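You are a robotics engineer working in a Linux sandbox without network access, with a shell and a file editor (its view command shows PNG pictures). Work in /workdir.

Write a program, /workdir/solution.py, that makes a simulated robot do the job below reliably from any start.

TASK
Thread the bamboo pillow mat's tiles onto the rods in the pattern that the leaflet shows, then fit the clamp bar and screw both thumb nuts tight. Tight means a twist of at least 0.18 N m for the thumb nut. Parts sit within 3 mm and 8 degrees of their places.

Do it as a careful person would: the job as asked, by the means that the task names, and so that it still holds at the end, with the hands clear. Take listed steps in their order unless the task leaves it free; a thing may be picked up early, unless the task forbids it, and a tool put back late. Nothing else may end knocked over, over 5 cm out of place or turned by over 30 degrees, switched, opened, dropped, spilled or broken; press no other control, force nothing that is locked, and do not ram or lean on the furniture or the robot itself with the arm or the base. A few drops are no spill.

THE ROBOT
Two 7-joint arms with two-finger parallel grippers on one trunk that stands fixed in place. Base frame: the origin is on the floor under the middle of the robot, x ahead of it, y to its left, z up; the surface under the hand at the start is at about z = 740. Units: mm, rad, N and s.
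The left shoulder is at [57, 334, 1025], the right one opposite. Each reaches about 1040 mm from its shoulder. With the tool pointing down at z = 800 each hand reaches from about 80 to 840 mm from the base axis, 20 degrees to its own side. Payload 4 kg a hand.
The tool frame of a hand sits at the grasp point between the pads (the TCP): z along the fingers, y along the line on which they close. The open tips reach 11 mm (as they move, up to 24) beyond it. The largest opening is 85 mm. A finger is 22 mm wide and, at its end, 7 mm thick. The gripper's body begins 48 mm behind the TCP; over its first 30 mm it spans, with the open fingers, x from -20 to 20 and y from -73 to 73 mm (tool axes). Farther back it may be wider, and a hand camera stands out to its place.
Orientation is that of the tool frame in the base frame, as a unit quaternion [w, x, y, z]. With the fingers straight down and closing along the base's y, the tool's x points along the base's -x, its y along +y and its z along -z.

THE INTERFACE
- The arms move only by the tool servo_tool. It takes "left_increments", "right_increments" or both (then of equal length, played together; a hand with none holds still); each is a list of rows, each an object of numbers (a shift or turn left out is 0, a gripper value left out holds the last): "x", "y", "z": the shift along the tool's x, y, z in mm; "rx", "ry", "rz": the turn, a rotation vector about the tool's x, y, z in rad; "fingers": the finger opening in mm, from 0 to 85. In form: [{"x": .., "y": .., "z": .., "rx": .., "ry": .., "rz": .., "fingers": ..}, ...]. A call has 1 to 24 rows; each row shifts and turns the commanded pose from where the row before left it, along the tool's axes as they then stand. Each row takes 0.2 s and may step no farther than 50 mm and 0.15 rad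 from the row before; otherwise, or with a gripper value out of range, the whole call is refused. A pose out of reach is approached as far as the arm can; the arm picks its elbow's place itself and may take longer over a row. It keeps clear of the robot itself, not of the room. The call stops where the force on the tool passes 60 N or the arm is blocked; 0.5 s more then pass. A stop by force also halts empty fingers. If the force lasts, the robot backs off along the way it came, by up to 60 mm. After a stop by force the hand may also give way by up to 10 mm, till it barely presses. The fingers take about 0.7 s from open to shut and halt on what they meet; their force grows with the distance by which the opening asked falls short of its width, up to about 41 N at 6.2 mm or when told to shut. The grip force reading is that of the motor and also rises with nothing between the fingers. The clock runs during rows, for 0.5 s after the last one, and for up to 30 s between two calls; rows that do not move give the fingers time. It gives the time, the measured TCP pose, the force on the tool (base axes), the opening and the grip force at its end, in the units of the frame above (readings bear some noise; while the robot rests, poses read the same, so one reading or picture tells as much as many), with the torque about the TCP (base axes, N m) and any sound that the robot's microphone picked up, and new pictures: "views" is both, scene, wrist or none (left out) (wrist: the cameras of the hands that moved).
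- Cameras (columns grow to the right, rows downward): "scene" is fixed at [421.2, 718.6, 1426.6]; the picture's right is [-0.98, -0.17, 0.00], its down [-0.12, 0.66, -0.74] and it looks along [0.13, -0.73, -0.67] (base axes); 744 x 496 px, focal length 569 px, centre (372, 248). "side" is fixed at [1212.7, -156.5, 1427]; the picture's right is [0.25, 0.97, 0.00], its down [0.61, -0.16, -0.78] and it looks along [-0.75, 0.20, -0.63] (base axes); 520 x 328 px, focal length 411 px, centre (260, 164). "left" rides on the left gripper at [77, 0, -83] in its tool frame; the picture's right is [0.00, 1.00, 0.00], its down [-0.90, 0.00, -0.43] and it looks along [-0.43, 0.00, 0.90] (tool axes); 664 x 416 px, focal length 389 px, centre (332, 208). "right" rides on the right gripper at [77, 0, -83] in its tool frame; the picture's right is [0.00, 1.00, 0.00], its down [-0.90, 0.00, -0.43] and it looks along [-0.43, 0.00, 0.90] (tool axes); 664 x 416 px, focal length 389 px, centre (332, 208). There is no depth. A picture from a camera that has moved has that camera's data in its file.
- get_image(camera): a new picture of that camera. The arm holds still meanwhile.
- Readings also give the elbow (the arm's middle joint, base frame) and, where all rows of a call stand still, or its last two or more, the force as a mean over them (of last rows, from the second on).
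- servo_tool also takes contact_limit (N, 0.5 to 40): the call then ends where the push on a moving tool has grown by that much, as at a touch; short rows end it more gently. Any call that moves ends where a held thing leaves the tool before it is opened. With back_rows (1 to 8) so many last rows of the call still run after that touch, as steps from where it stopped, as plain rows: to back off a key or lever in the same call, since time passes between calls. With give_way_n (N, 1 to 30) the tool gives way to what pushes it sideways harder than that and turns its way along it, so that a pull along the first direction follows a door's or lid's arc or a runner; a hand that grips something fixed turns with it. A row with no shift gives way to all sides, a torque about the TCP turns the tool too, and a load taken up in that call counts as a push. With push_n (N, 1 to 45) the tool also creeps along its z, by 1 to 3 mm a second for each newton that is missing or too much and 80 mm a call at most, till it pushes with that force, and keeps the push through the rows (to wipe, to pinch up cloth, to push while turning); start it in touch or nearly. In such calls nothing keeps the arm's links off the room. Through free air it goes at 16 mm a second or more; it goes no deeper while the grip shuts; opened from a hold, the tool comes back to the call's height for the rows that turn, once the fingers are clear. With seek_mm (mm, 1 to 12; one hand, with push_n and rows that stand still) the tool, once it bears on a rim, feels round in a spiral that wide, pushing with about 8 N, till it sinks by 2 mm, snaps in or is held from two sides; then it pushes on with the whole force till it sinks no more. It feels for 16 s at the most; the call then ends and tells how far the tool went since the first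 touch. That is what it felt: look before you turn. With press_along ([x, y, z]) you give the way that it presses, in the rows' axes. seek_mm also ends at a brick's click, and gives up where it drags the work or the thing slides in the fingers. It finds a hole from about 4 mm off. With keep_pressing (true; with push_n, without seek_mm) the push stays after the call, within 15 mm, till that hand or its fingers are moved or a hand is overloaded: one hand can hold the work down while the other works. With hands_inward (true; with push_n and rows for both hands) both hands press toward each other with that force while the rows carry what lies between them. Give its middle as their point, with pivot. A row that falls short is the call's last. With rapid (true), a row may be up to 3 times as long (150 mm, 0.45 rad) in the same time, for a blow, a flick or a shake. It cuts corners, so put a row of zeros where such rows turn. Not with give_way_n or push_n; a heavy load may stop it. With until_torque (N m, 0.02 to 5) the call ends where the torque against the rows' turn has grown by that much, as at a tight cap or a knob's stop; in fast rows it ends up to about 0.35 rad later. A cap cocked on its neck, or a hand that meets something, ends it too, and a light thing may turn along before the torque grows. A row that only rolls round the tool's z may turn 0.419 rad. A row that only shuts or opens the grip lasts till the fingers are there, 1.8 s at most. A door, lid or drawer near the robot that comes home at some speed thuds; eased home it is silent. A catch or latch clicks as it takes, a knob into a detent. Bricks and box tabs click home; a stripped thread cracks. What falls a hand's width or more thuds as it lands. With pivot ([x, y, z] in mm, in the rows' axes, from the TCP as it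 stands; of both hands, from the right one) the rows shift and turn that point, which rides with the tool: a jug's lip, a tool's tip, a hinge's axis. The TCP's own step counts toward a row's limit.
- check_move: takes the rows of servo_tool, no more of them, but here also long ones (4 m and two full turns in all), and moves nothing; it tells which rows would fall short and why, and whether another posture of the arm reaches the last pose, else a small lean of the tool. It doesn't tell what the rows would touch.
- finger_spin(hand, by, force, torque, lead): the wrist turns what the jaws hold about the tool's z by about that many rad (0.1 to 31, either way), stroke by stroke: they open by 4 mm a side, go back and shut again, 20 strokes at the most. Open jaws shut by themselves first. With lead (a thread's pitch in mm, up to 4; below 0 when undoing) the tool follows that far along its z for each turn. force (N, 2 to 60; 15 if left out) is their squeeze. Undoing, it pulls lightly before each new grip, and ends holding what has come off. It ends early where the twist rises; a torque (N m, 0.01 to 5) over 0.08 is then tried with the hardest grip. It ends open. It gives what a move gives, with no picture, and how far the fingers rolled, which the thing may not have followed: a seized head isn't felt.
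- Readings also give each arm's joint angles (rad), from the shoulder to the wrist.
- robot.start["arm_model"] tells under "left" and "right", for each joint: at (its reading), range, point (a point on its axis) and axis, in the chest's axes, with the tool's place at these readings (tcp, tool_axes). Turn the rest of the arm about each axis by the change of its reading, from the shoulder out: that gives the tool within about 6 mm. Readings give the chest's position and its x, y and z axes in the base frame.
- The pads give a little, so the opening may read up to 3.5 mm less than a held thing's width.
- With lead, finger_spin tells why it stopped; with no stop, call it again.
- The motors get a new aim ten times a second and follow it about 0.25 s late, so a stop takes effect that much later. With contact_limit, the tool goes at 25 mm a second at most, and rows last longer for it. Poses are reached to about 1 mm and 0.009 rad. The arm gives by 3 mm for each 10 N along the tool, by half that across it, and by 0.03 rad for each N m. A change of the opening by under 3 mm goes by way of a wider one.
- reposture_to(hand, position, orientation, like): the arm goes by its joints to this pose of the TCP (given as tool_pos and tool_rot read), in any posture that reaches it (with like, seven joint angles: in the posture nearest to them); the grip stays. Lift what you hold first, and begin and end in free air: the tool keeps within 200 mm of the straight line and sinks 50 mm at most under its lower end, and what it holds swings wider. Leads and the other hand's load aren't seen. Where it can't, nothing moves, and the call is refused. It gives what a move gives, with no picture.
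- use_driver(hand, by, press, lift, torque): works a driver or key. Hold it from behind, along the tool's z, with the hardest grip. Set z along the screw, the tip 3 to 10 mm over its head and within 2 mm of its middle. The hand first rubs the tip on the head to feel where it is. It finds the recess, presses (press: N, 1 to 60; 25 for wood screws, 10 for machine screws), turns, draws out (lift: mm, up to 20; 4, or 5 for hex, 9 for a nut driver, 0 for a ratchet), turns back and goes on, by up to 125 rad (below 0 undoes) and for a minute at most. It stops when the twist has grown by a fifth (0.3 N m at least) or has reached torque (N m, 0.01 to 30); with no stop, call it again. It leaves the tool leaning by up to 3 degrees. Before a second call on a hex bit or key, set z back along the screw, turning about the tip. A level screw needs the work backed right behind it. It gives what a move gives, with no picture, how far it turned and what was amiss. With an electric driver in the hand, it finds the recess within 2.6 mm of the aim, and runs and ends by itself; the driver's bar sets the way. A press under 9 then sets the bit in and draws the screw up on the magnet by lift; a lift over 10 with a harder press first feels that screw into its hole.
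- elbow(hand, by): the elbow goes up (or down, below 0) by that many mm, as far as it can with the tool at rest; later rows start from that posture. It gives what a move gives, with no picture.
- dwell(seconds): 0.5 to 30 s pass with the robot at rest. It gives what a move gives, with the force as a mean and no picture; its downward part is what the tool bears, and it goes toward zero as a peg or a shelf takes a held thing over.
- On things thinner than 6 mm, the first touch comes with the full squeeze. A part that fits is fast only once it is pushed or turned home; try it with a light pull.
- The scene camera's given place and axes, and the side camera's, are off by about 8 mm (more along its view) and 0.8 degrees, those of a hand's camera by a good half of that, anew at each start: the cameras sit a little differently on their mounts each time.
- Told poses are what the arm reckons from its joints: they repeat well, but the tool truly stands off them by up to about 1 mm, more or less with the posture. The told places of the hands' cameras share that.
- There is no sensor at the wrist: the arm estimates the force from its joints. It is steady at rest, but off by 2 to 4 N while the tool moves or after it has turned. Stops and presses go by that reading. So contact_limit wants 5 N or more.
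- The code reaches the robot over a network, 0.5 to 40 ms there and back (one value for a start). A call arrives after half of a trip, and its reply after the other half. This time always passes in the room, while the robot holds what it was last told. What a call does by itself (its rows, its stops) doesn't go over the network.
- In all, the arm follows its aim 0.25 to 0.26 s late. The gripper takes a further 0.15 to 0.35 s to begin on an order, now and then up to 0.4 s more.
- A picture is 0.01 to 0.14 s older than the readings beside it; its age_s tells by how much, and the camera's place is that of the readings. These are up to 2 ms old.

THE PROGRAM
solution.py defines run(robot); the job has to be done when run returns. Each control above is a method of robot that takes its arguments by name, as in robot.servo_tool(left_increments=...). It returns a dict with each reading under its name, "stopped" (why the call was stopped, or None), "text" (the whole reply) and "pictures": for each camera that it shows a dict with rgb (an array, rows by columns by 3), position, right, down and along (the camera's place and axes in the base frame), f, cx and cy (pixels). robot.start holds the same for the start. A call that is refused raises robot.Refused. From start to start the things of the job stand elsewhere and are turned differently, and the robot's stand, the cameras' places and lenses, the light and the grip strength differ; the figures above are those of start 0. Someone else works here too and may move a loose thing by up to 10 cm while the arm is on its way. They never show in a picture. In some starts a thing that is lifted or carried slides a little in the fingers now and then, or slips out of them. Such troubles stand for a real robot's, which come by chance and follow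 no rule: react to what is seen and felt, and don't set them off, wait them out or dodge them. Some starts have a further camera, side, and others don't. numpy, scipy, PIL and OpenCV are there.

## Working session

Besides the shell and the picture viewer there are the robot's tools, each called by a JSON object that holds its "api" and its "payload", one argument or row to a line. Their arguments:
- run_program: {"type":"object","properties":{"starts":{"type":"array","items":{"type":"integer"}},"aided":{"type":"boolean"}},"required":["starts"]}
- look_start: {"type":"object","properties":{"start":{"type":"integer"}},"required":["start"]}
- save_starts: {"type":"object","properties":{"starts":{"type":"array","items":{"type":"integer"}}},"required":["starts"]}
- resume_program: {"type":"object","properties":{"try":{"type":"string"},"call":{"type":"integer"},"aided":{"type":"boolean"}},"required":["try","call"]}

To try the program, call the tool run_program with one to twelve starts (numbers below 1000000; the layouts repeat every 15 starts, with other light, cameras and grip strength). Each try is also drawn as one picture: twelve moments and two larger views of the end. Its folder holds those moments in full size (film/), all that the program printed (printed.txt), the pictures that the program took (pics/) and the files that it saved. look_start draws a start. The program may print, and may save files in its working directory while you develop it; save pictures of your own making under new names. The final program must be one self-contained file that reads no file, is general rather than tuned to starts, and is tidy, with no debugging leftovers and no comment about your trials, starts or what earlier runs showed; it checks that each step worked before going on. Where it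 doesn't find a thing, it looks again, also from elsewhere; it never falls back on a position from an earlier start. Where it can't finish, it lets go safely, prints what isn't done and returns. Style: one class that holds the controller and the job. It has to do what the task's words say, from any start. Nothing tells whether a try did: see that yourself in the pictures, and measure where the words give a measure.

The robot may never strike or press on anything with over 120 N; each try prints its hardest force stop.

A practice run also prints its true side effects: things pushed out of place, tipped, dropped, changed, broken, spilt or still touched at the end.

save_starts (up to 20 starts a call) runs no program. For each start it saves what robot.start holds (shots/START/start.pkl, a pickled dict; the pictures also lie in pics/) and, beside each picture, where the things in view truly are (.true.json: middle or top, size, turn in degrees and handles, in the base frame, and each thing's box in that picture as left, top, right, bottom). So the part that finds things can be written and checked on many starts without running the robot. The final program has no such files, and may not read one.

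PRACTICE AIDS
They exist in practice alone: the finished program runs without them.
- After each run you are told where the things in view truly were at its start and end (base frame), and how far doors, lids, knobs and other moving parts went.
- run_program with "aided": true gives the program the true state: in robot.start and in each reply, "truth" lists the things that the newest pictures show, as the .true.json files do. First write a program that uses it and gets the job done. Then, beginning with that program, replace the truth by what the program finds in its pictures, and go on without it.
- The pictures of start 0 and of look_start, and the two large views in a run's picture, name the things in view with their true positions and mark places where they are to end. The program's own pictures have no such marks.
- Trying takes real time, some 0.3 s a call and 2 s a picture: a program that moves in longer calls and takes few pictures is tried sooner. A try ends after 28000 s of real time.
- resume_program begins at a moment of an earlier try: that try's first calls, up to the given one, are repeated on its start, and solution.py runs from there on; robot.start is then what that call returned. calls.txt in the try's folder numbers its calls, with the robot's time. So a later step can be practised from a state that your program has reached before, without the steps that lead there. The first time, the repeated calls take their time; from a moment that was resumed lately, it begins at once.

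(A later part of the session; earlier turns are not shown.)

View /workdir/v/a.png

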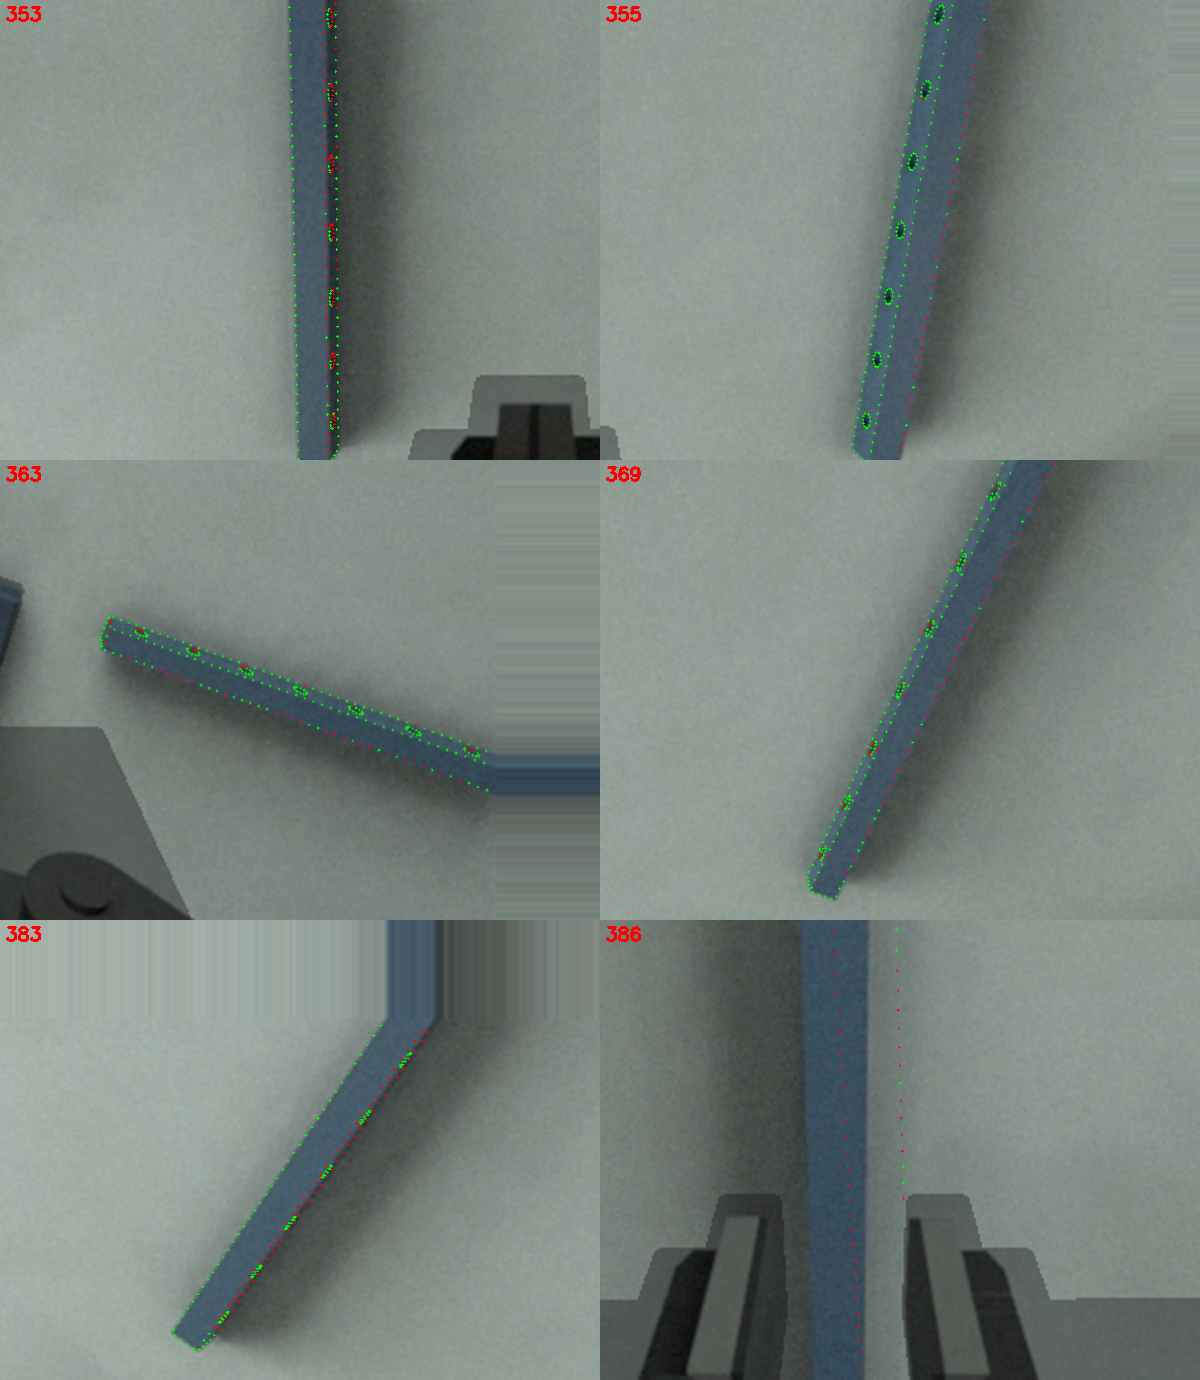

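```bash
cd /workdir; ls; wc -l dev/p1_vision.py dev/p2_job.py dev/p3_dev.py; cat dev/p1_vision.py
```

```text
bak
build.py
dev
pics
runs
shots
solution.py
start0
tools_truth.py
v
  667 dev/p1_vision.py
 1033 dev/p2_job.py
  172 dev/p3_dev.py
 1872 total
"""Builds the bamboo pillow mat: four rows of tiles, the clamp bar and two thumb nuts.

Lengths are in mm and angles in rad; a pose is a 4 x 4 matrix. The block's frame has its origin
on the table under the middle rod, with x along the rods and away from the red mark. A part's
frame has its origin in the middle of its underside, with x along its length and z along its holes.
"""
from itertools import chain, islice, product
from types import SimpleNamespace as Record

import cv2
import numpy as np
from numpy.linalg import inv, norm
from scipy.ndimage import map_coordinates
from scipy.spatial.transform import Rotation

PI = np.pi
X, Y, UP = np.eye(3)
TABLE = 740.0

# The leaflet's pattern: rows from the bottom up, each from the red mark on.
PATTERN = (("light", "dark", "light", "green"),
           ("green", "dark", "dark", "light"),
           ("light", "dark", "light", "green"),
           ("green", "light", "light", "dark"))

PITCH = 26.0
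RODS = PITCH * np.arange(-3, 4)
ROD_TOPS = np.array([160.0, 148, 148, 148, 148, 148, 160])
ROD_RADIUS = 2.3
BASE = 16.0
BEVEL = 2.1
BLOCK = np.array([[-110.1, -37.45, 0], [108.9, 37.45, BASE]])
MARK = np.array([[-102.1, -33.2, BASE + 0.3], [-71.6, -16.9, BASE + 0.3]])

# Size, places of the holes, their radius, the radius of the upright corners, the height of a
# narrow hub that the part stands on, and colour.
PARTS = {
    "light": Record(size=(49.5, 12.9, 30), holes=(-13, 13), bore=3.1, corner=3.0, hub=0.0, colour="yellow"),
    "dark": Record(size=(49.5, 12.9, 30), holes=(-13, 13), bore=3.1, corner=3.0, hub=0.0, colour="brown"),
    "green": Record(size=(23.5, 12.9, 30), holes=(0,), bore=3.1, corner=3.0, hub=0.0, colour="green"),
    "bar": Record(size=(188, 16, 12), holes=tuple(RODS), bore=3.1, corner=0.0, hub=0.0, colour="blue"),
    "nut": Record(size=(26.2, 26.2, 15), holes=(0,), bore=2.4, corner=13.1, hub=6.0, colour="yellow"),
}
HUB_RADIUS = 7.0

# Hue range in degrees and least saturation, both taken against the table's colour.
COLOURS = {"green": (-145, -90, 0.16), "yellow": (-90, -49, 0.22), "brown": (-49, 12, 0.11),
           "red": (-14, 20, 0.5), "blue": (105, 170, 0.12)}

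# The leaflet's board, and the plan of the block printed on it, along and up the board.
BOARD = np.array([[-211.0, 0], [211, 304]])
BOARD_LEAN = 0.506
PLAN = np.array([[-196.0, 16.9], [-10.4, 79.4]])
PLAN_MARK = (-29.6, 27.2)
PLAN_NUT = (-37.4, 48.1)

UPPER_ARM, FOREARM, HAND = 421.0, 314.0, 309.4


# ---------------------------------------------------------------- geometry

def frame(at=(0, 0, 0), rotation=(0, 0, 0)):
    pose = np.eye(4)
    pose[:3, :3] = cv2.Rodrigues(np.array(rotation, float))[0]
    pose[:3, 3] = at
    return pose


def place_of(pose):
    return pose[:3, 3]


def rotation_of(pose):
    return Rotation.from_matrix(pose[:3, :3]).as_rotvec()


def yaw_of(pose):
    return np.arctan2(pose[1, 0], pose[0, 0])


def heading_of(tool):
    """The side of the tool that its camera is on, whatever its tilt."""
    return np.arctan2(tool[0, 1], -tool[1, 1])


def standing(at, yaw):
    return frame((at[0], at[1], TABLE), yaw * UP)


def pointing_down(at, heading, tilt=0.0):
    """A tool pose; a tilt above zero swings the fingers toward the camera's side."""
    return frame(at, heading * UP) @ frame(rotation=PI * X) @ frame(rotation=tilt * Y)


def placed(pose, points):
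    return np.asarray(points, float) @ pose[:3, :3].T + pose[:3, 3]


def shifted(pose, by, rotation=(0, 0, 0)):
    """A pose moved along the base's axes and turned about its own origin."""
    moved = frame(rotation=rotation) @ pose
    moved[:3, 3] = place_of(pose) + by
    return moved


def apart(a, b):
    return norm(place_of(a) - place_of(b))


def between(a, b, step, turn=0.14):
    """Even steps from one pose to another, without the first."""
    shift, rotation = place_of(b) - place_of(a), rotation_of(b @ inv(a))
    count = int(np.ceil(max(norm(shift) / step, norm(rotation) / turn) - 1e-6))
    return [shifted(a, shift * k / count, rotation * k / count) for k in range(1, count + 1)]


def unit(v):
    return v / np.maximum(norm(v, axis=-1, keepdims=True), 1e-9)


def wrap(angle, period=2 * PI):
    return (angle + period / 2) % period - period / 2


def circle(count):
    angles = (np.arange(count) + 0.5) * 2 * PI / count
    return np.c_[np.cos(angles), np.sin(angles), np.zeros(count)]


def grid(low, high, step=np.inf):
    """Points that fill a box; with no step, its corners."""
    axes = [np.linspace(a, b, 1 if a == b else 2 + int((b - a) // step)) for a, b in zip(low, high)]
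    return np.stack(np.meshgrid(*axes), -1).reshape(-1, len(axes))


def bounds(kind):
    length, width, height = PARTS[kind].size
    return np.array([[-length / 2, -width / 2, 0], [length / 2, width / 2, height]])


def core(kind):
    return bounds(kind) + [[3], [-3]]


def overlap(a, b):
    points, (low, high) = placed(inv(b.pose) @ a.pose, grid(*core(a.kind), 5)), core(b.kind)
    return ((points > low) & (points < high)).all(1).any()


def distinct(parts):
    """Of parts that would fill the same space, the one that comes first."""
    kept = []
    for part in parts:
        twins = [other for other in kept if apart(part.pose, other.pose) < 130 and overlap(part, other)]
        for twin in twins:
            twin.misses = max(twin.misses, part.misses)
        kept += [] if twins else [part]
    return kept


def body(kind):
    """Points whose convex hull is the part."""
    part, normals = PARTS[kind], circle(24)
    ring = np.sign(normals) * (bounds(kind)[1] - part.corner) + part.corner * normals
    return np.r_[HUB_RADIUS * normals if part.hub else ring, ring + part.hub * UP, ring + part.size[2] * UP]


def upside_down(kind):
    return frame(PARTS[kind].size[2] * UP, PI * X)


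def on_side(kind):
    """The pose of a part that lies on its side, about its middle on the table."""
    _, width, height = PARTS[kind].size
    return frame((0, height / 2, width / 2), PI / 2 * X)


def fallen_poses(kind):
    length, _, height = PARTS[kind].size
    if kind == "bar":
        return [on_side(kind)]
    if kind == "nut":
        return [on_side(kind), on_side(kind) @ upside_down(kind)]
    return [on_side(kind), frame((-height / 2, 0, length / 2), PI / 2 * Y)]


def on_board(points):
    u, v = np.asarray(points, float).reshape(-1, 2).T
    return np.c_[v * np.sin(BOARD_LEAN), u, v * np.cos(BOARD_LEAN)]


def leaflet_shape():
    """Points on the leaflet's board, on the props behind it and on its foot."""
    board = on_board(grid(*BOARD, 16))
    props = [board[abs(board[:, 1]) < 140] * [1, 1, share] for share in (0.25, 0.5, 0.75)]
    return np.vstack([board, *props, grid((0, BOARD[0, 0], 2), (190, BOARD[1, 0], 2), 16)])


def hidden(eye, points, boxes):
    """Which of the points lie behind one of the boxes."""
    reached = (boxes - eye) / (points - eye + 1e-9)[:, None, None]
    enter, leave = reached.min(2).max(2), reached.max(2).min(2)
    return (enter < np.minimum(leave, 1)).any(1)


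# ---------------------------------------------------------------- the hand and the arm

def fingertip(opening):
    """How far the fingers reach beyond the TCP."""
    return 24 - 13 * (max(opening - 10, 0) / 75) ** 2


def finger_boxes(opening):
    inner, tip = opening / 2, fingertip(opening)
    one = np.array([[[-11, inner, tip - 38], [11, inner + 8, tip]],
                    [[-9, inner, tip - 38], [9, inner + 16, tip - 12]],
                    [[-20, inner, -48], [20, inner + 30, tip - 38]]])
    return np.r_[one, np.sort(one * [1, -1, 1], axis=1)]


def hand_boxes(opening):
    """Boxes in the tool's frame that hold the fingers, the gripper's body, camera and wrist."""
    half = max(68, opening / 2 + 31)
    return np.r_[finger_boxes(opening), [
        [[-20, -half, -100], [20, half, -48]],
        [[-46, -28, -330], [46, 28, -78]], [[-28, -46, -330], [28, 46, -78]],
        [[-38, -38, -330], [38, 38, -78]], [[-62, -18, -120], [-38, 18, -70]],
        [[40, -22, -130], [112, 22, -78]], [[40, -48, -175], [98, 48, -135]]]]


def lowest(tool, opening):
    return (place_of(tool)[2] + (hand_boxes(opening) * tool[2, :3]).min(1).sum(1)).min()


def clearance(tool, boxes, points):
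    """The least distance from the boxes, which ride on the tool, to the points."""
    local = placed(inv(tool), points)
    local = local[((local > boxes[:, 0].min(0) - 30) & (local < boxes[:, 1].max(0) + 30)).all(1), None]
    outside = np.maximum(np.maximum(boxes[:, 0] - local, local - boxes[:, 1]), 0)
    return np.sqrt((outside ** 2).sum(-1).min(initial=30 ** 2))


def posture(arm, tool):
    """The arm's stretch, the lean of its upper arm and its wrist's bend and roll, with the elbow up."""
    reach = placed(tool, -HAND * UP) - arm.shoulder
    stretch, ahead = norm(reach), unit(reach)
    left = unit(np.cross(UP, ahead))
    raised = unit(np.cross(ahead, left) + 0.2 * arm.side * left)
    cosine = np.clip((stretch ** 2 + FOREARM ** 2 - UPPER_ARM ** 2) / (2 * stretch * FOREARM), -1, 1)
    forearm = cosine * ahead - np.sqrt(1 - cosine ** 2) * raised
    hinge = unit(np.cross(forearm, tool[:3, 2]))
    bend = np.arccos(np.clip(forearm @ tool[:3, 2], -1, 1))
    roll = np.arctan2(-hinge @ tool[:3, 0], -hinge @ tool[:3, 1])
    lean = (reach - FOREARM * forearm) @ np.cross(left, UP) / UPPER_ARM
    return Record(stretch=stretch, lean=lean, bend=bend, roll=roll, folded=hinge @ left < -0.1)


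def too_far(arm, tool):
    state = posture(arm, tool)
    return state.stretch > 718 or state.bend > 1.95


def too_near(arm, tool):
    state = posture(arm, tool)
    return state.stretch < 280 or state.lean < 0.2


def within_reach(arm, tool):
    state = posture(arm, tool)
    return not (too_far(arm, tool) or too_near(arm, tool) or state.folded or state.bend < 0.3)


# ---------------------------------------------------------------- pictures

def chroma(rgb):
    logs = np.log(cv2.GaussianBlur(rgb.astype(np.float32), (0, 0), 0.8) + 6)
    return logs[..., [0, 2]] - logs[..., 1:2]


def told_camera(picture):
    u, _, vt = np.linalg.svd(np.array([picture["right"], picture["down"], picture["along"]]).T)
    pose = frame(picture["position"])
    pose[:3, :3] = u @ vt
    return pose


def make_view(picture, mount, table_colour):
    """A picture with its camera's true pose, its colour masks and what is clear to see."""
    rgb = picture["rgb"].astype(np.float32)
    relative = chroma(rgb) - table_colour
    hue, saturation = np.degrees(np.arctan2(relative[..., 1], relative[..., 0])), norm(relative, axis=2)
    masks = {name: (hue >= low) & (hue < high) & (saturation > least)
             for name, (low, high, least) in COLOURS.items()}
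    return Record(pose=told_camera(picture) @ mount, f=picture["f"], rgb=rgb, masks=masks,
                  centre=np.array([picture["cx"], picture["cy"]]) - 0.5, clear=np.ones(hue.shape, bool))


def project(view, points):
    local = (points - place_of(view.pose)) @ view.pose[:3, :3]
    return local[..., :2] / np.maximum(local[..., 2:], 1.0) * view.f + view.centre


def at_height(view, pixel, z):
    ray = view.pose[:3, :3] @ np.append((pixel - view.centre) / view.f, 1)
    return place_of(view.pose) + ray * (z - view.pose[2, 3]) / min(ray[2], -1e-3)


def pixels_per_mm(view, point):
    return view.f / max((point - place_of(view.pose)) @ view.pose[:3, 2], 1.0)


def sample(image, pixels):
    return map_coordinates(image, [pixels[..., 1], pixels[..., 0]], order=1, mode="nearest")


def in_sight(view, pixels, border=2):
    height, width = view.clear.shape
    u, v = np.round(pixels).astype(int).T
    inside = (u >= border) & (u < width - border) & (v >= border) & (v < height - border)
    return inside & view.clear[v.clip(0, height - 1), u.clip(0, width - 1)]


def silhouette(view, points):
    return cv2.convexHull(project(view, points).clip(-3000, 3000).astype(np.float32))[:, 0]


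def without(view, bodies, margin=3):
    """The view with the silhouettes of some convex bodies left out."""
    clear = view.clear.astype(np.uint8)
    for points in bodies:
        polygon = np.round(silhouette(view, points)).astype(np.int32)
        cv2.fillConvexPoly(clear, polygon, 0)
        cv2.polylines(clear, [polygon], True, 0, 2 * margin)
    return Record(**{**vars(view), "clear": clear > 0})


def cover(view, points, mask, rim=4.0):
    """How a convex body's silhouette lies on a mask.

    Gives the share of it that is in sight, the share of that on the mask, and the share of a
    rim around it that is on the mask too.
    """
    hull = silhouette(view, points)
    rim = int(np.clip(rim * pixels_per_mm(view, points.mean(0)), 2, 14))
    low = np.maximum(hull.min(0).astype(int) - rim - 1, 0)
    high = np.minimum(hull.max(0).astype(int) + rim + 2, mask.shape[::-1])
    if (high - low).min() < 3:
        return 0.0, 0.0, 0.0
    window = np.s_[low[1]:high[1], low[0]:high[0]]
    labels = np.zeros(mask[window].shape, np.uint8)
    polygon = np.round((hull - low) * 16).astype(np.int32)
    cv2.polylines(labels, [polygon], True, 1, 2 * rim, shift=4)
    cv2.fillConvexPoly(labels, polygon, 2, shift=4)
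    labels[~view.clear[window]] = 0
    inside, around = mask[window][labels == 2], mask[window][labels == 1]
    if not len(inside) or not len(around):
        return 0.0, 0.0, 0.0
    return min(len(inside) / max(cv2.contourArea(hull), 1), 1.0), inside.mean(), around.mean()


def likeness(view, points, mask, least_seen=0.7):
    seen, inside, around = cover(view, points, mask)
    return inside - around if seen >= least_seen else -1.0


def blobs(mask, least):
    _, _, stats, centres = cv2.connectedComponentsWithStats(mask.astype(np.uint8))
    return [(centre, stat) for centre, stat in zip(centres[1:], stats[1:]) if stat[4] >= least]


# ---------------------------------------------------------------- fitting edges

def edge(points, face_a, face_b, radius=0.0, coloured=True):
    """Rows of a point, the normals of the two faces that meet there and the rounding between.

    The last column tells whether the thing's own colour lies inside the edge.
    """
    return np.c_[np.hstack(np.broadcast_arrays(points, face_a, face_b)), [[radius, coloured]] * len(points)]


def marking(points, face, across):
    """An edge within one face, such as a hole's rim."""
    return edge(points, face, face + 0.01 * across, coloured=False)


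def line(start, end, step):
    count = int(norm(np.subtract(end, start)) // step)
    return np.linspace(start, end, 2 * count + 1)[1::2]


def box_edges(low, high, radius, step, axes=(0, 1, 2)):
    rows = []
    for axis, sign_a, sign_b in product(axes, (-1, 1), (-1, 1)):
        along, a, b = np.roll(np.eye(3), -axis, 0) * [[1], [sign_a], [sign_b]]
        half = (high - low) / 2 - radius
        centre = (low + high) / 2 + (a + b) * half
< truncated lines 413-418 >
...art, (low, high) = PARTS[kind], bounds(kind)
    flat, height = (high - part.corner) * [1, 1, 0], high[2] * UP
    rims = box_edges(low, high, 0.0, 2.0 if high[0] < 50 else 4.0, (0, 1))
    rows = [rims[(abs(rims[:, :2]) < flat[:2]).any(1)]]
    for sx, sy in product((-1, 1), (-1, 1)):
        foot = flat * [sx, sy, 0]
        rows.append(edge(line(foot + part.hub * UP, foot + height, 2.5), sx * X, sy * Y, part.corner))
    for end, rim, face in ((height, height, UP), (0 * UP, part.hub * UP, -UP)):
        rows += [marking(hole * X + end + part.bore * circle(12), face, circle(12)) for hole in part.holes]
        if part.corner:
            normals = circle(4 * max(int(part.corner * 0.7), 2))
            rows.append(edge(np.sign(normals) * flat + part.corner * normals + rim, face, normals))
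    if part.hub:
        rows.append(marking(HUB_RADIUS * circle(20), -UP, circle(20)))
    return Record(edges=np.vstack(rows), colour=part.colour)


def block_model(eye, boxes, rods=True):
    """The edges of the block, its mark and its rods that the boxes on it do not hide from the eye."""
    rows = [box_edges(*BLOCK, BEVEL, 4.0)]
    corners = grid(*MARK)[[0, 1, 3, 2, 0]]
    rows += [marking(line(a, b, 3.0), UP, unit(np.cross(b - a, UP))) for a, b in zip(corners, corners[1:])]
    for (rod, top), sx, sy in product(zip(RODS, ROD_TOPS) if rods else (), (-1, 1), (-1, 1)):
        points = line((rod, 0, BASE + 2), (rod, 0, top - 4), 6.0)
        rows.append(edge(points, sx * X, sy * Y, ROD_RADIUS, coloured=False))
    edges = np.vstack(rows)
    grown = np.reshape(boxes, (-1, 2, 3)) + [[-2.5], [2.5]]
    return Record(edges=edges[~hidden(eye, edges[:, :3], grown)], colour="blue")


def match_edges(view, model, pose, reach):
    """Looks across each edge that should show for the strongest change nearby.

    On the outline, a change counts for more where the thing's colour ends.
    """
    edges = model.edges
    to_eye = placed(inv(pose), place_of(view.pose)) - edges[:, :3]
    front_a, front_b = (edges[:, 3:6] * to_eye).sum(1) > 0, (edges[:, 6:9] * to_eye).sum(1) > 0
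    shown = np.where(edges[:, 9] > 0, front_a != front_b, front_a | front_b)
    points, a, b, radius, coloured = np.split(edges[shown], [3, 6, 9, 10], axis=1)
    bounding = coloured * (front_a != front_b)[shown, None]
    outward = unit(np.cross(np.cross(a, b), to_eye[shown]))
    outward *= np.sign((outward * (a + b)).sum(1, keepdims=True))
    points = points + radius * outward
    pixels = project(view, placed(pose, points))
    tangents = unit(project(view, placed(pose, points + unit(np.cross(a, b)))) - pixels)
    normals = tangents[:, ::-1] * [-1, 1]
    normals[((project(view, placed(pose, points + outward)) - pixels) * normals).sum(1) < 0] *= -1
    seen = in_sight(view, pixels - 2 * normals, 3) & in_sight(view, pixels + 2 * normals, 3)
    points, pixels, tangents, normals = points[seen], pixels[seen], tangents[seen], normals[seen]

    offsets = np.arange(-reach - 2.5, reach + 2.51, 0.25)
    probes = (pixels[:, None, None] + offsets[:, None, None] * normals[:, None, None]
              + np.array([[-1.3], [0], [1.3]]) * tangents[:, None, None])
    profiles = np.stack([sample(view.rgb[..., k], probes).mean(2) for k in range(3)], -1)
    change, offsets = norm(profiles[:, 12:-6] - profiles[:, 6:-12], axis=2), offsets[10:-10]
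    before, here, after = change[:, :-2], change[:, 1:-1], change[:, 2:]
    peaks = np.where((here >= before) & (here >= after), here, 0)
    colour = sample(view.masks[model.colour].astype(np.float32), probes).mean(2)
    favour = 0.06 + bounding[seen] * (colour[:, :-20] - colour[:, 20:]).clip(0)
    best = np.arange(len(points)), (peaks * favour * np.exp(-(offsets / reach) ** 2)).argmax(1)
    bump = 0.125 * (before - after)[best] / np.minimum((before - 2 * here + after)[best], -1e-9)
    found = pixels + (offsets[best[1]] + bump.clip(-0.25, 0.25))[:, None] * normals
    return Record(points=points, pixels=found, normals=normals, weights=np.clip((peaks[best] - 4) / 10, 0, 1))


def misfit(view, matches, pose, about):
    """The matches' errors in pixels, and their change with a shift and turn in the frame 'about'."""
    points = placed(pose, matches.points)
    local = placed(inv(view.pose), points)
    errors = ((project(view, points) - matches.pixels) * matches.normals).sum(1)
    slopes = np.c_[matches.normals, -(matches.normals * local[:, :2]).sum(1) / local[:, 2]]
    slopes = (slopes * view.f / local[:, 2:]) @ view.pose[:3, :3].T @ about[:3, :3]
    return errors, np.c_[slopes, np.cross(placed(inv(about), points), slopes)]


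def twist(vector):
    return frame(vector[:3], vector[3:])


def agreement(view, matches, pose):
    """The share of a model's edges in sight that the picture bears out."""
    agree = (abs(misfit(view, matches, pose, pose)[0]) < 0.9) & (matches.weights > 0.2)
    return agree.sum() / max(len(agree), 25)


def fit(view, model, guess, spread, reaches=(6, 4, 3, 2, 2)):
    """Moves a model onto its edges in the picture; spread tells how far it may be from the guess."""
    change, stiffness = np.zeros(6), np.diag(0.5 / np.square(spread))
    for reach in reaches:
        matches = match_edges(view, model, guess @ twist(change), reach)
        for scale in (reach / 2, reach / 3, reach / 4):
            pose = guess @ twist(change)
            errors, slopes = misfit(view, matches, pose, pose)
            weighted = slopes.T * matches.weights / (1 + (errors / scale) ** 2)
            change -= np.linalg.solve(weighted @ slopes + stiffness, weighted @ errors + stiffness @ change)
    pose = guess @ twist(change)
    return Record(pose=pose, matches=matches, score=agreement(view, matches, pose))


def calibrate(views, cameras, block):
    """Fits the bare block and the two cameras' mounts to several views at once.

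    Gives the block's pose, a correction for each mount and how well each view agrees.
    """
    spread = np.r_[[30, 30, 0.01, 1e-5, 1e-5, 0.1], np.tile([4, 4, 8, 0.01, 0.01, 0.01], 2),
                   np.tile([0.5, 0.5, 0.5, 0.001, 0.001, 0.001], len(views))]
    values, stiffness = np.zeros(len(spread)), np.diag(0.5 / spread ** 2)
    mounts = [6 * (1 + camera) + np.arange(6) for camera in cameras]
    wobbles = [6 * (3 + k) + np.arange(6) for k in range(len(views))]

    def corrected():
        return block @ twist(values[:6]), [
            Record(**{**vars(view), "pose": view.pose @ twist(values[mount] + values[wobble])})
            for view, mount, wobble in zip(views, mounts, wobbles)]

    for reach, rods in ((16, False), (12, False), (8, False), (6, False), (6, True), (5, True), (4, True),
                        (3, True), (3, True), (2, True), (2, True)):
        pose, moved = corrected()
        matched = [match_edges(view, block_model(place_of(view.pose), [], rods), pose, reach) for view in moved]
        for scale in (reach / 2, reach / 3, reach / 4):
            pose, moved = corrected()
            normal, pull = stiffness.copy(), stiffness @ values
            for view, matches, mount, wobble in zip(moved, matched, mounts, wobbles):
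                errors, by_block = misfit(view, matches, pose, pose)
                by_camera = -misfit(view, matches, pose, view.pose)[1]
                slopes, columns = np.c_[by_block, by_camera, by_camera], np.r_[:6, mount, wobble]
                weighted = slopes.T * matches.weights / (1 + (errors / scale) ** 2) * (2 / reach) ** 3
                normal[np.ix_(columns, columns)] += weighted @ slopes
                pull[columns] += weighted @ errors
            values -= np.linalg.solve(normal, pull)
    pose, moved = corrected()
    scores = [agreement(view, matches, pose) * (len(matches.points) > 80) for view, matches in zip(moved, matched)]
    return pose, (twist(values[6:12]), twist(values[12:18])), np.array(scores)


MODELS = {kind: part_model(kind) for kind in PARTS}
LEAFLET = leaflet_shape()
ON_TABLE = np.array([[5, 5, 0.3], [0.004, 0.004, 0.2]])


# ---------------------------------------------------------------- finding things

def find_holes(view):
    """Small dark spots, as the pixel of their middle and the colour around them."""
    scale = pixels_per_mm(view, at_height(view, np.array([view.centre[0], 60]), TABLE + 30))
    size = 2 * int(min(4.2 * scale, 20) + 1.5) + 1
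    kernel = cv2.getStructuringElement(cv2.MORPH_ELLIPSE, (size, size))
    shade = np.log(cv2.GaussianBlur(view.rgb.mean(2), (0, 0), 0.7) + 5)
    depth = cv2.morphologyEx(shade, cv2.MORPH_BLACKHAT, kernel)
    spots = (depth > 0.28) & (depth > 0.5 * cv2.dilate(depth, kernel))
    holes = []
    for centre, (_, _, width, height, area) in blobs(spots & view.clear, 4):
        pixels = project(view, at_height(view, centre, TABLE + 20) + 4.8 * circle(16))
        expected = cv2.contourArea(pixels.astype(np.float32)) * (3 / 4.8) ** 2
        if not (0.25 < area / max(expected, 1) < 2.2 and area > 0.45 * width * height):
            continue
        if in_sight(view, pixels, 0).all():
            u, v = np.round(pixels).astype(int).T
            holes += [(centre, name) for name, mask in view.masks.items() if mask[v, u].mean() > 0.4]
    return holes


def confirm(view, kind, guess, reaches=(4, 3, 2)):
    """A part on the table near the guess, if both its edges and its colour are there."""
    guess = shifted(guess, (TABLE - placed(guess, body(kind))[:, 2].min()) * UP)
    found = fit(view, MODELS[kind], guess, (ON_TABLE @ abs(guess[:3, :3])).ravel(), reaches)
    points = placed(found.pose, body(kind))
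    seen, inside, around = cover(view, points, view.masks[PARTS[kind].colour])
    if seen < 0.5 or found.score < 0.5 or inside - around < 0.3:
        return None
    return Record(kind=kind, pose=found.pose, score=found.score * seen + inside - around, misses=0)


def find_parts(view):
    """The loose parts that stand on the table with their holes upright."""
    holes = find_holes(view)
    found = []
    for kind, part in PARTS.items():
        mask, shape = view.masks[part.colour], body(kind)
        spots = [at_height(view, pixel, TABLE + part.size[2]) for pixel, colour in holes if colour == part.colour]
        if len(part.holes) == 1:
            yaws = np.arange(0, PI, PI / 30) if kind == "green" else [0.0]
            guesses = [max((standing(spot, yaw) for yaw in yaws),
                           key=lambda pose: likeness(view, placed(pose, shape), mask)) for spot in spots]
        else:
            span = part.holes[-1] - part.holes[0]
            guesses = [standing((a + b) / 2, np.arctan2(*(b - a)[1::-1])) for i, a in enumerate(spots)
                       for b in spots[:i] if abs(norm(b - a) - span) < 2 + 0.05 * span]
        if part.hub:
            guesses += [guess @ upside_down(kind) for guess in guesses]
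        for guess in guesses:
            if likeness(view, placed(guess, shape), mask) > (0.55 if kind == "nut" else 0.3):
                found.append(confirm(view, kind, guess))
    return distinct(sorted((part for part in found if part and part.score > 1.42), key=lambda part: -part.score))


def find_held(view, kind, tool, held):
    """A part in the fingers. It counts as slid only where that fits the picture clearly better.

    The edges along the pads count for less, as the parts' thickness varies.
    """
    pose, across, edges = tool @ held, abs(held[1, :3]), MODELS[kind].edges
    crosswise = abs(unit(np.cross(edges[:, 3:6], edges[:, 6:9])) @ across) > 0.3
    model = Record(edges=edges[crosswise | (np.arange(len(edges)) % 5 == 0)], colour=PARTS[kind].colour)
    found = fit(view, model, pose, np.r_[0.3 + 0.3 * across, 0.002 + 0.002 * across], (5, 3, 2, 2))
    best = found.score + 0.05
    if found.score < 0.8:
        pad = tool @ frame((0, 0, 17))
        for x, drop, tilt in product((0, -5, 5), (-3, 3, 7, 11), (0, -0.2, 0.2, -0.45, 0.45)):
            guess = shifted(pad @ frame((x, 0, 0), tilt * Y) @ inv(pad) @ pose, -drop * UP)
            slid = fit(view, model, guess, np.r_[1.5 - across, 0.003 + 0.015 * across], (8, 5, 3, 2))
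            aside, down = np.split(place_of(slid.pose) - place_of(pose), [2])
            turn = norm(rotation_of(slid.pose @ inv(pose)))
            worth = slid.score - 0.25 * turn - 0.018 * norm(aside) - 0.003 * abs(down[0])
            if worth > best:
                found, best = slid, worth
    return found


def patches(view, kind):
    """The middle pixels of patches that have a kind's colour and about its size."""
    mask = (view.masks[PARTS[kind].colour] & view.clear).astype(np.uint8)
    face = np.prod(sorted(PARTS[kind].size)[1:])
    return [pixel for pixel, stat in blobs(cv2.morphologyEx(mask, cv2.MORPH_OPEN, np.ones((3, 3))), 60)
            if 0.2 < stat[4] / pixels_per_mm(view, at_height(view, pixel, TABLE)) ** 2 / face < 2]


def find_fallen(view, kind):
    """Parts of a kind that lie on the table on their side or their end."""
    mask, shape = view.masks[PARTS[kind].colour] & view.clear, body(kind)
    found = []
    for pixel in patches(view, kind):
        guesses = []
        for rest in fallen_poses(kind):
            spot = at_height(view, pixel, TABLE + rest[2, 3])
            guesses += [standing(spot, yaw) @ rest for yaw in np.arange(0, PI, PI / 30)]
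        guesses.sort(key=lambda pose: -likeness(view, placed(pose, shape), mask))
        parts = filter(None, [confirm(view, kind, guess, (6, 4, 3, 2)) for guess in guesses[:3]])
        found += sorted((part for part in parts if part.score > 1.42), key=lambda part: -part.score)[:1]
    return found


def find_marked(view):
    """Sightings of the block and of the leaflet, which both show the red mark on blue."""
    found = []
    blue = view.masks["blue"] | view.masks["red"]
    shapes = {"block": (grid(*BLOCK), MARK.mean(0)), "leaflet": (on_board(grid(*PLAN)), on_board(PLAN_MARK)[0])}
    for pixel, stat in blobs(view.masks["red"] & view.clear, 40):
        if not 200 < stat[4] / pixels_per_mm(view, at_height(view, pixel, TABLE + BASE)) ** 2 < 800:
            continue
        guesses = []
        for name, (shape, mark) in shapes.items():
            spot = at_height(view, pixel, TABLE + mark[2])
            yaws = np.arange(0, 2 * PI, PI / 24)
            for _ in range(3):
                poses = [standing(spot, yaw) @ frame(-mark * [1, 1, 0]) for yaw in yaws]
                scores = [likeness(view, placed(pose, shape), blue, 0.45) for pose in poses]
                yaws = yaws[np.argmax(scores)] + (yaws[1] - yaws[0]) * np.linspace(-1, 1, 9)
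            pose = poses[np.argmax(scores)]
            seen = cover(view, placed(pose, shape), blue)[0]
            guesses.append(Record(kind=name, pose=pose, score=max(scores) * seen))
        block, leaflet = guesses
        printed_nut = placed(leaflet.pose, on_board(10 * circle(8)[:, :2] + PLAN_NUT))
        found.append(leaflet if cover(view, printed_nut, view.masks["yellow"])[1] > 0.4 else block)
    return [thing for thing in found if thing.score > 0.4]
```

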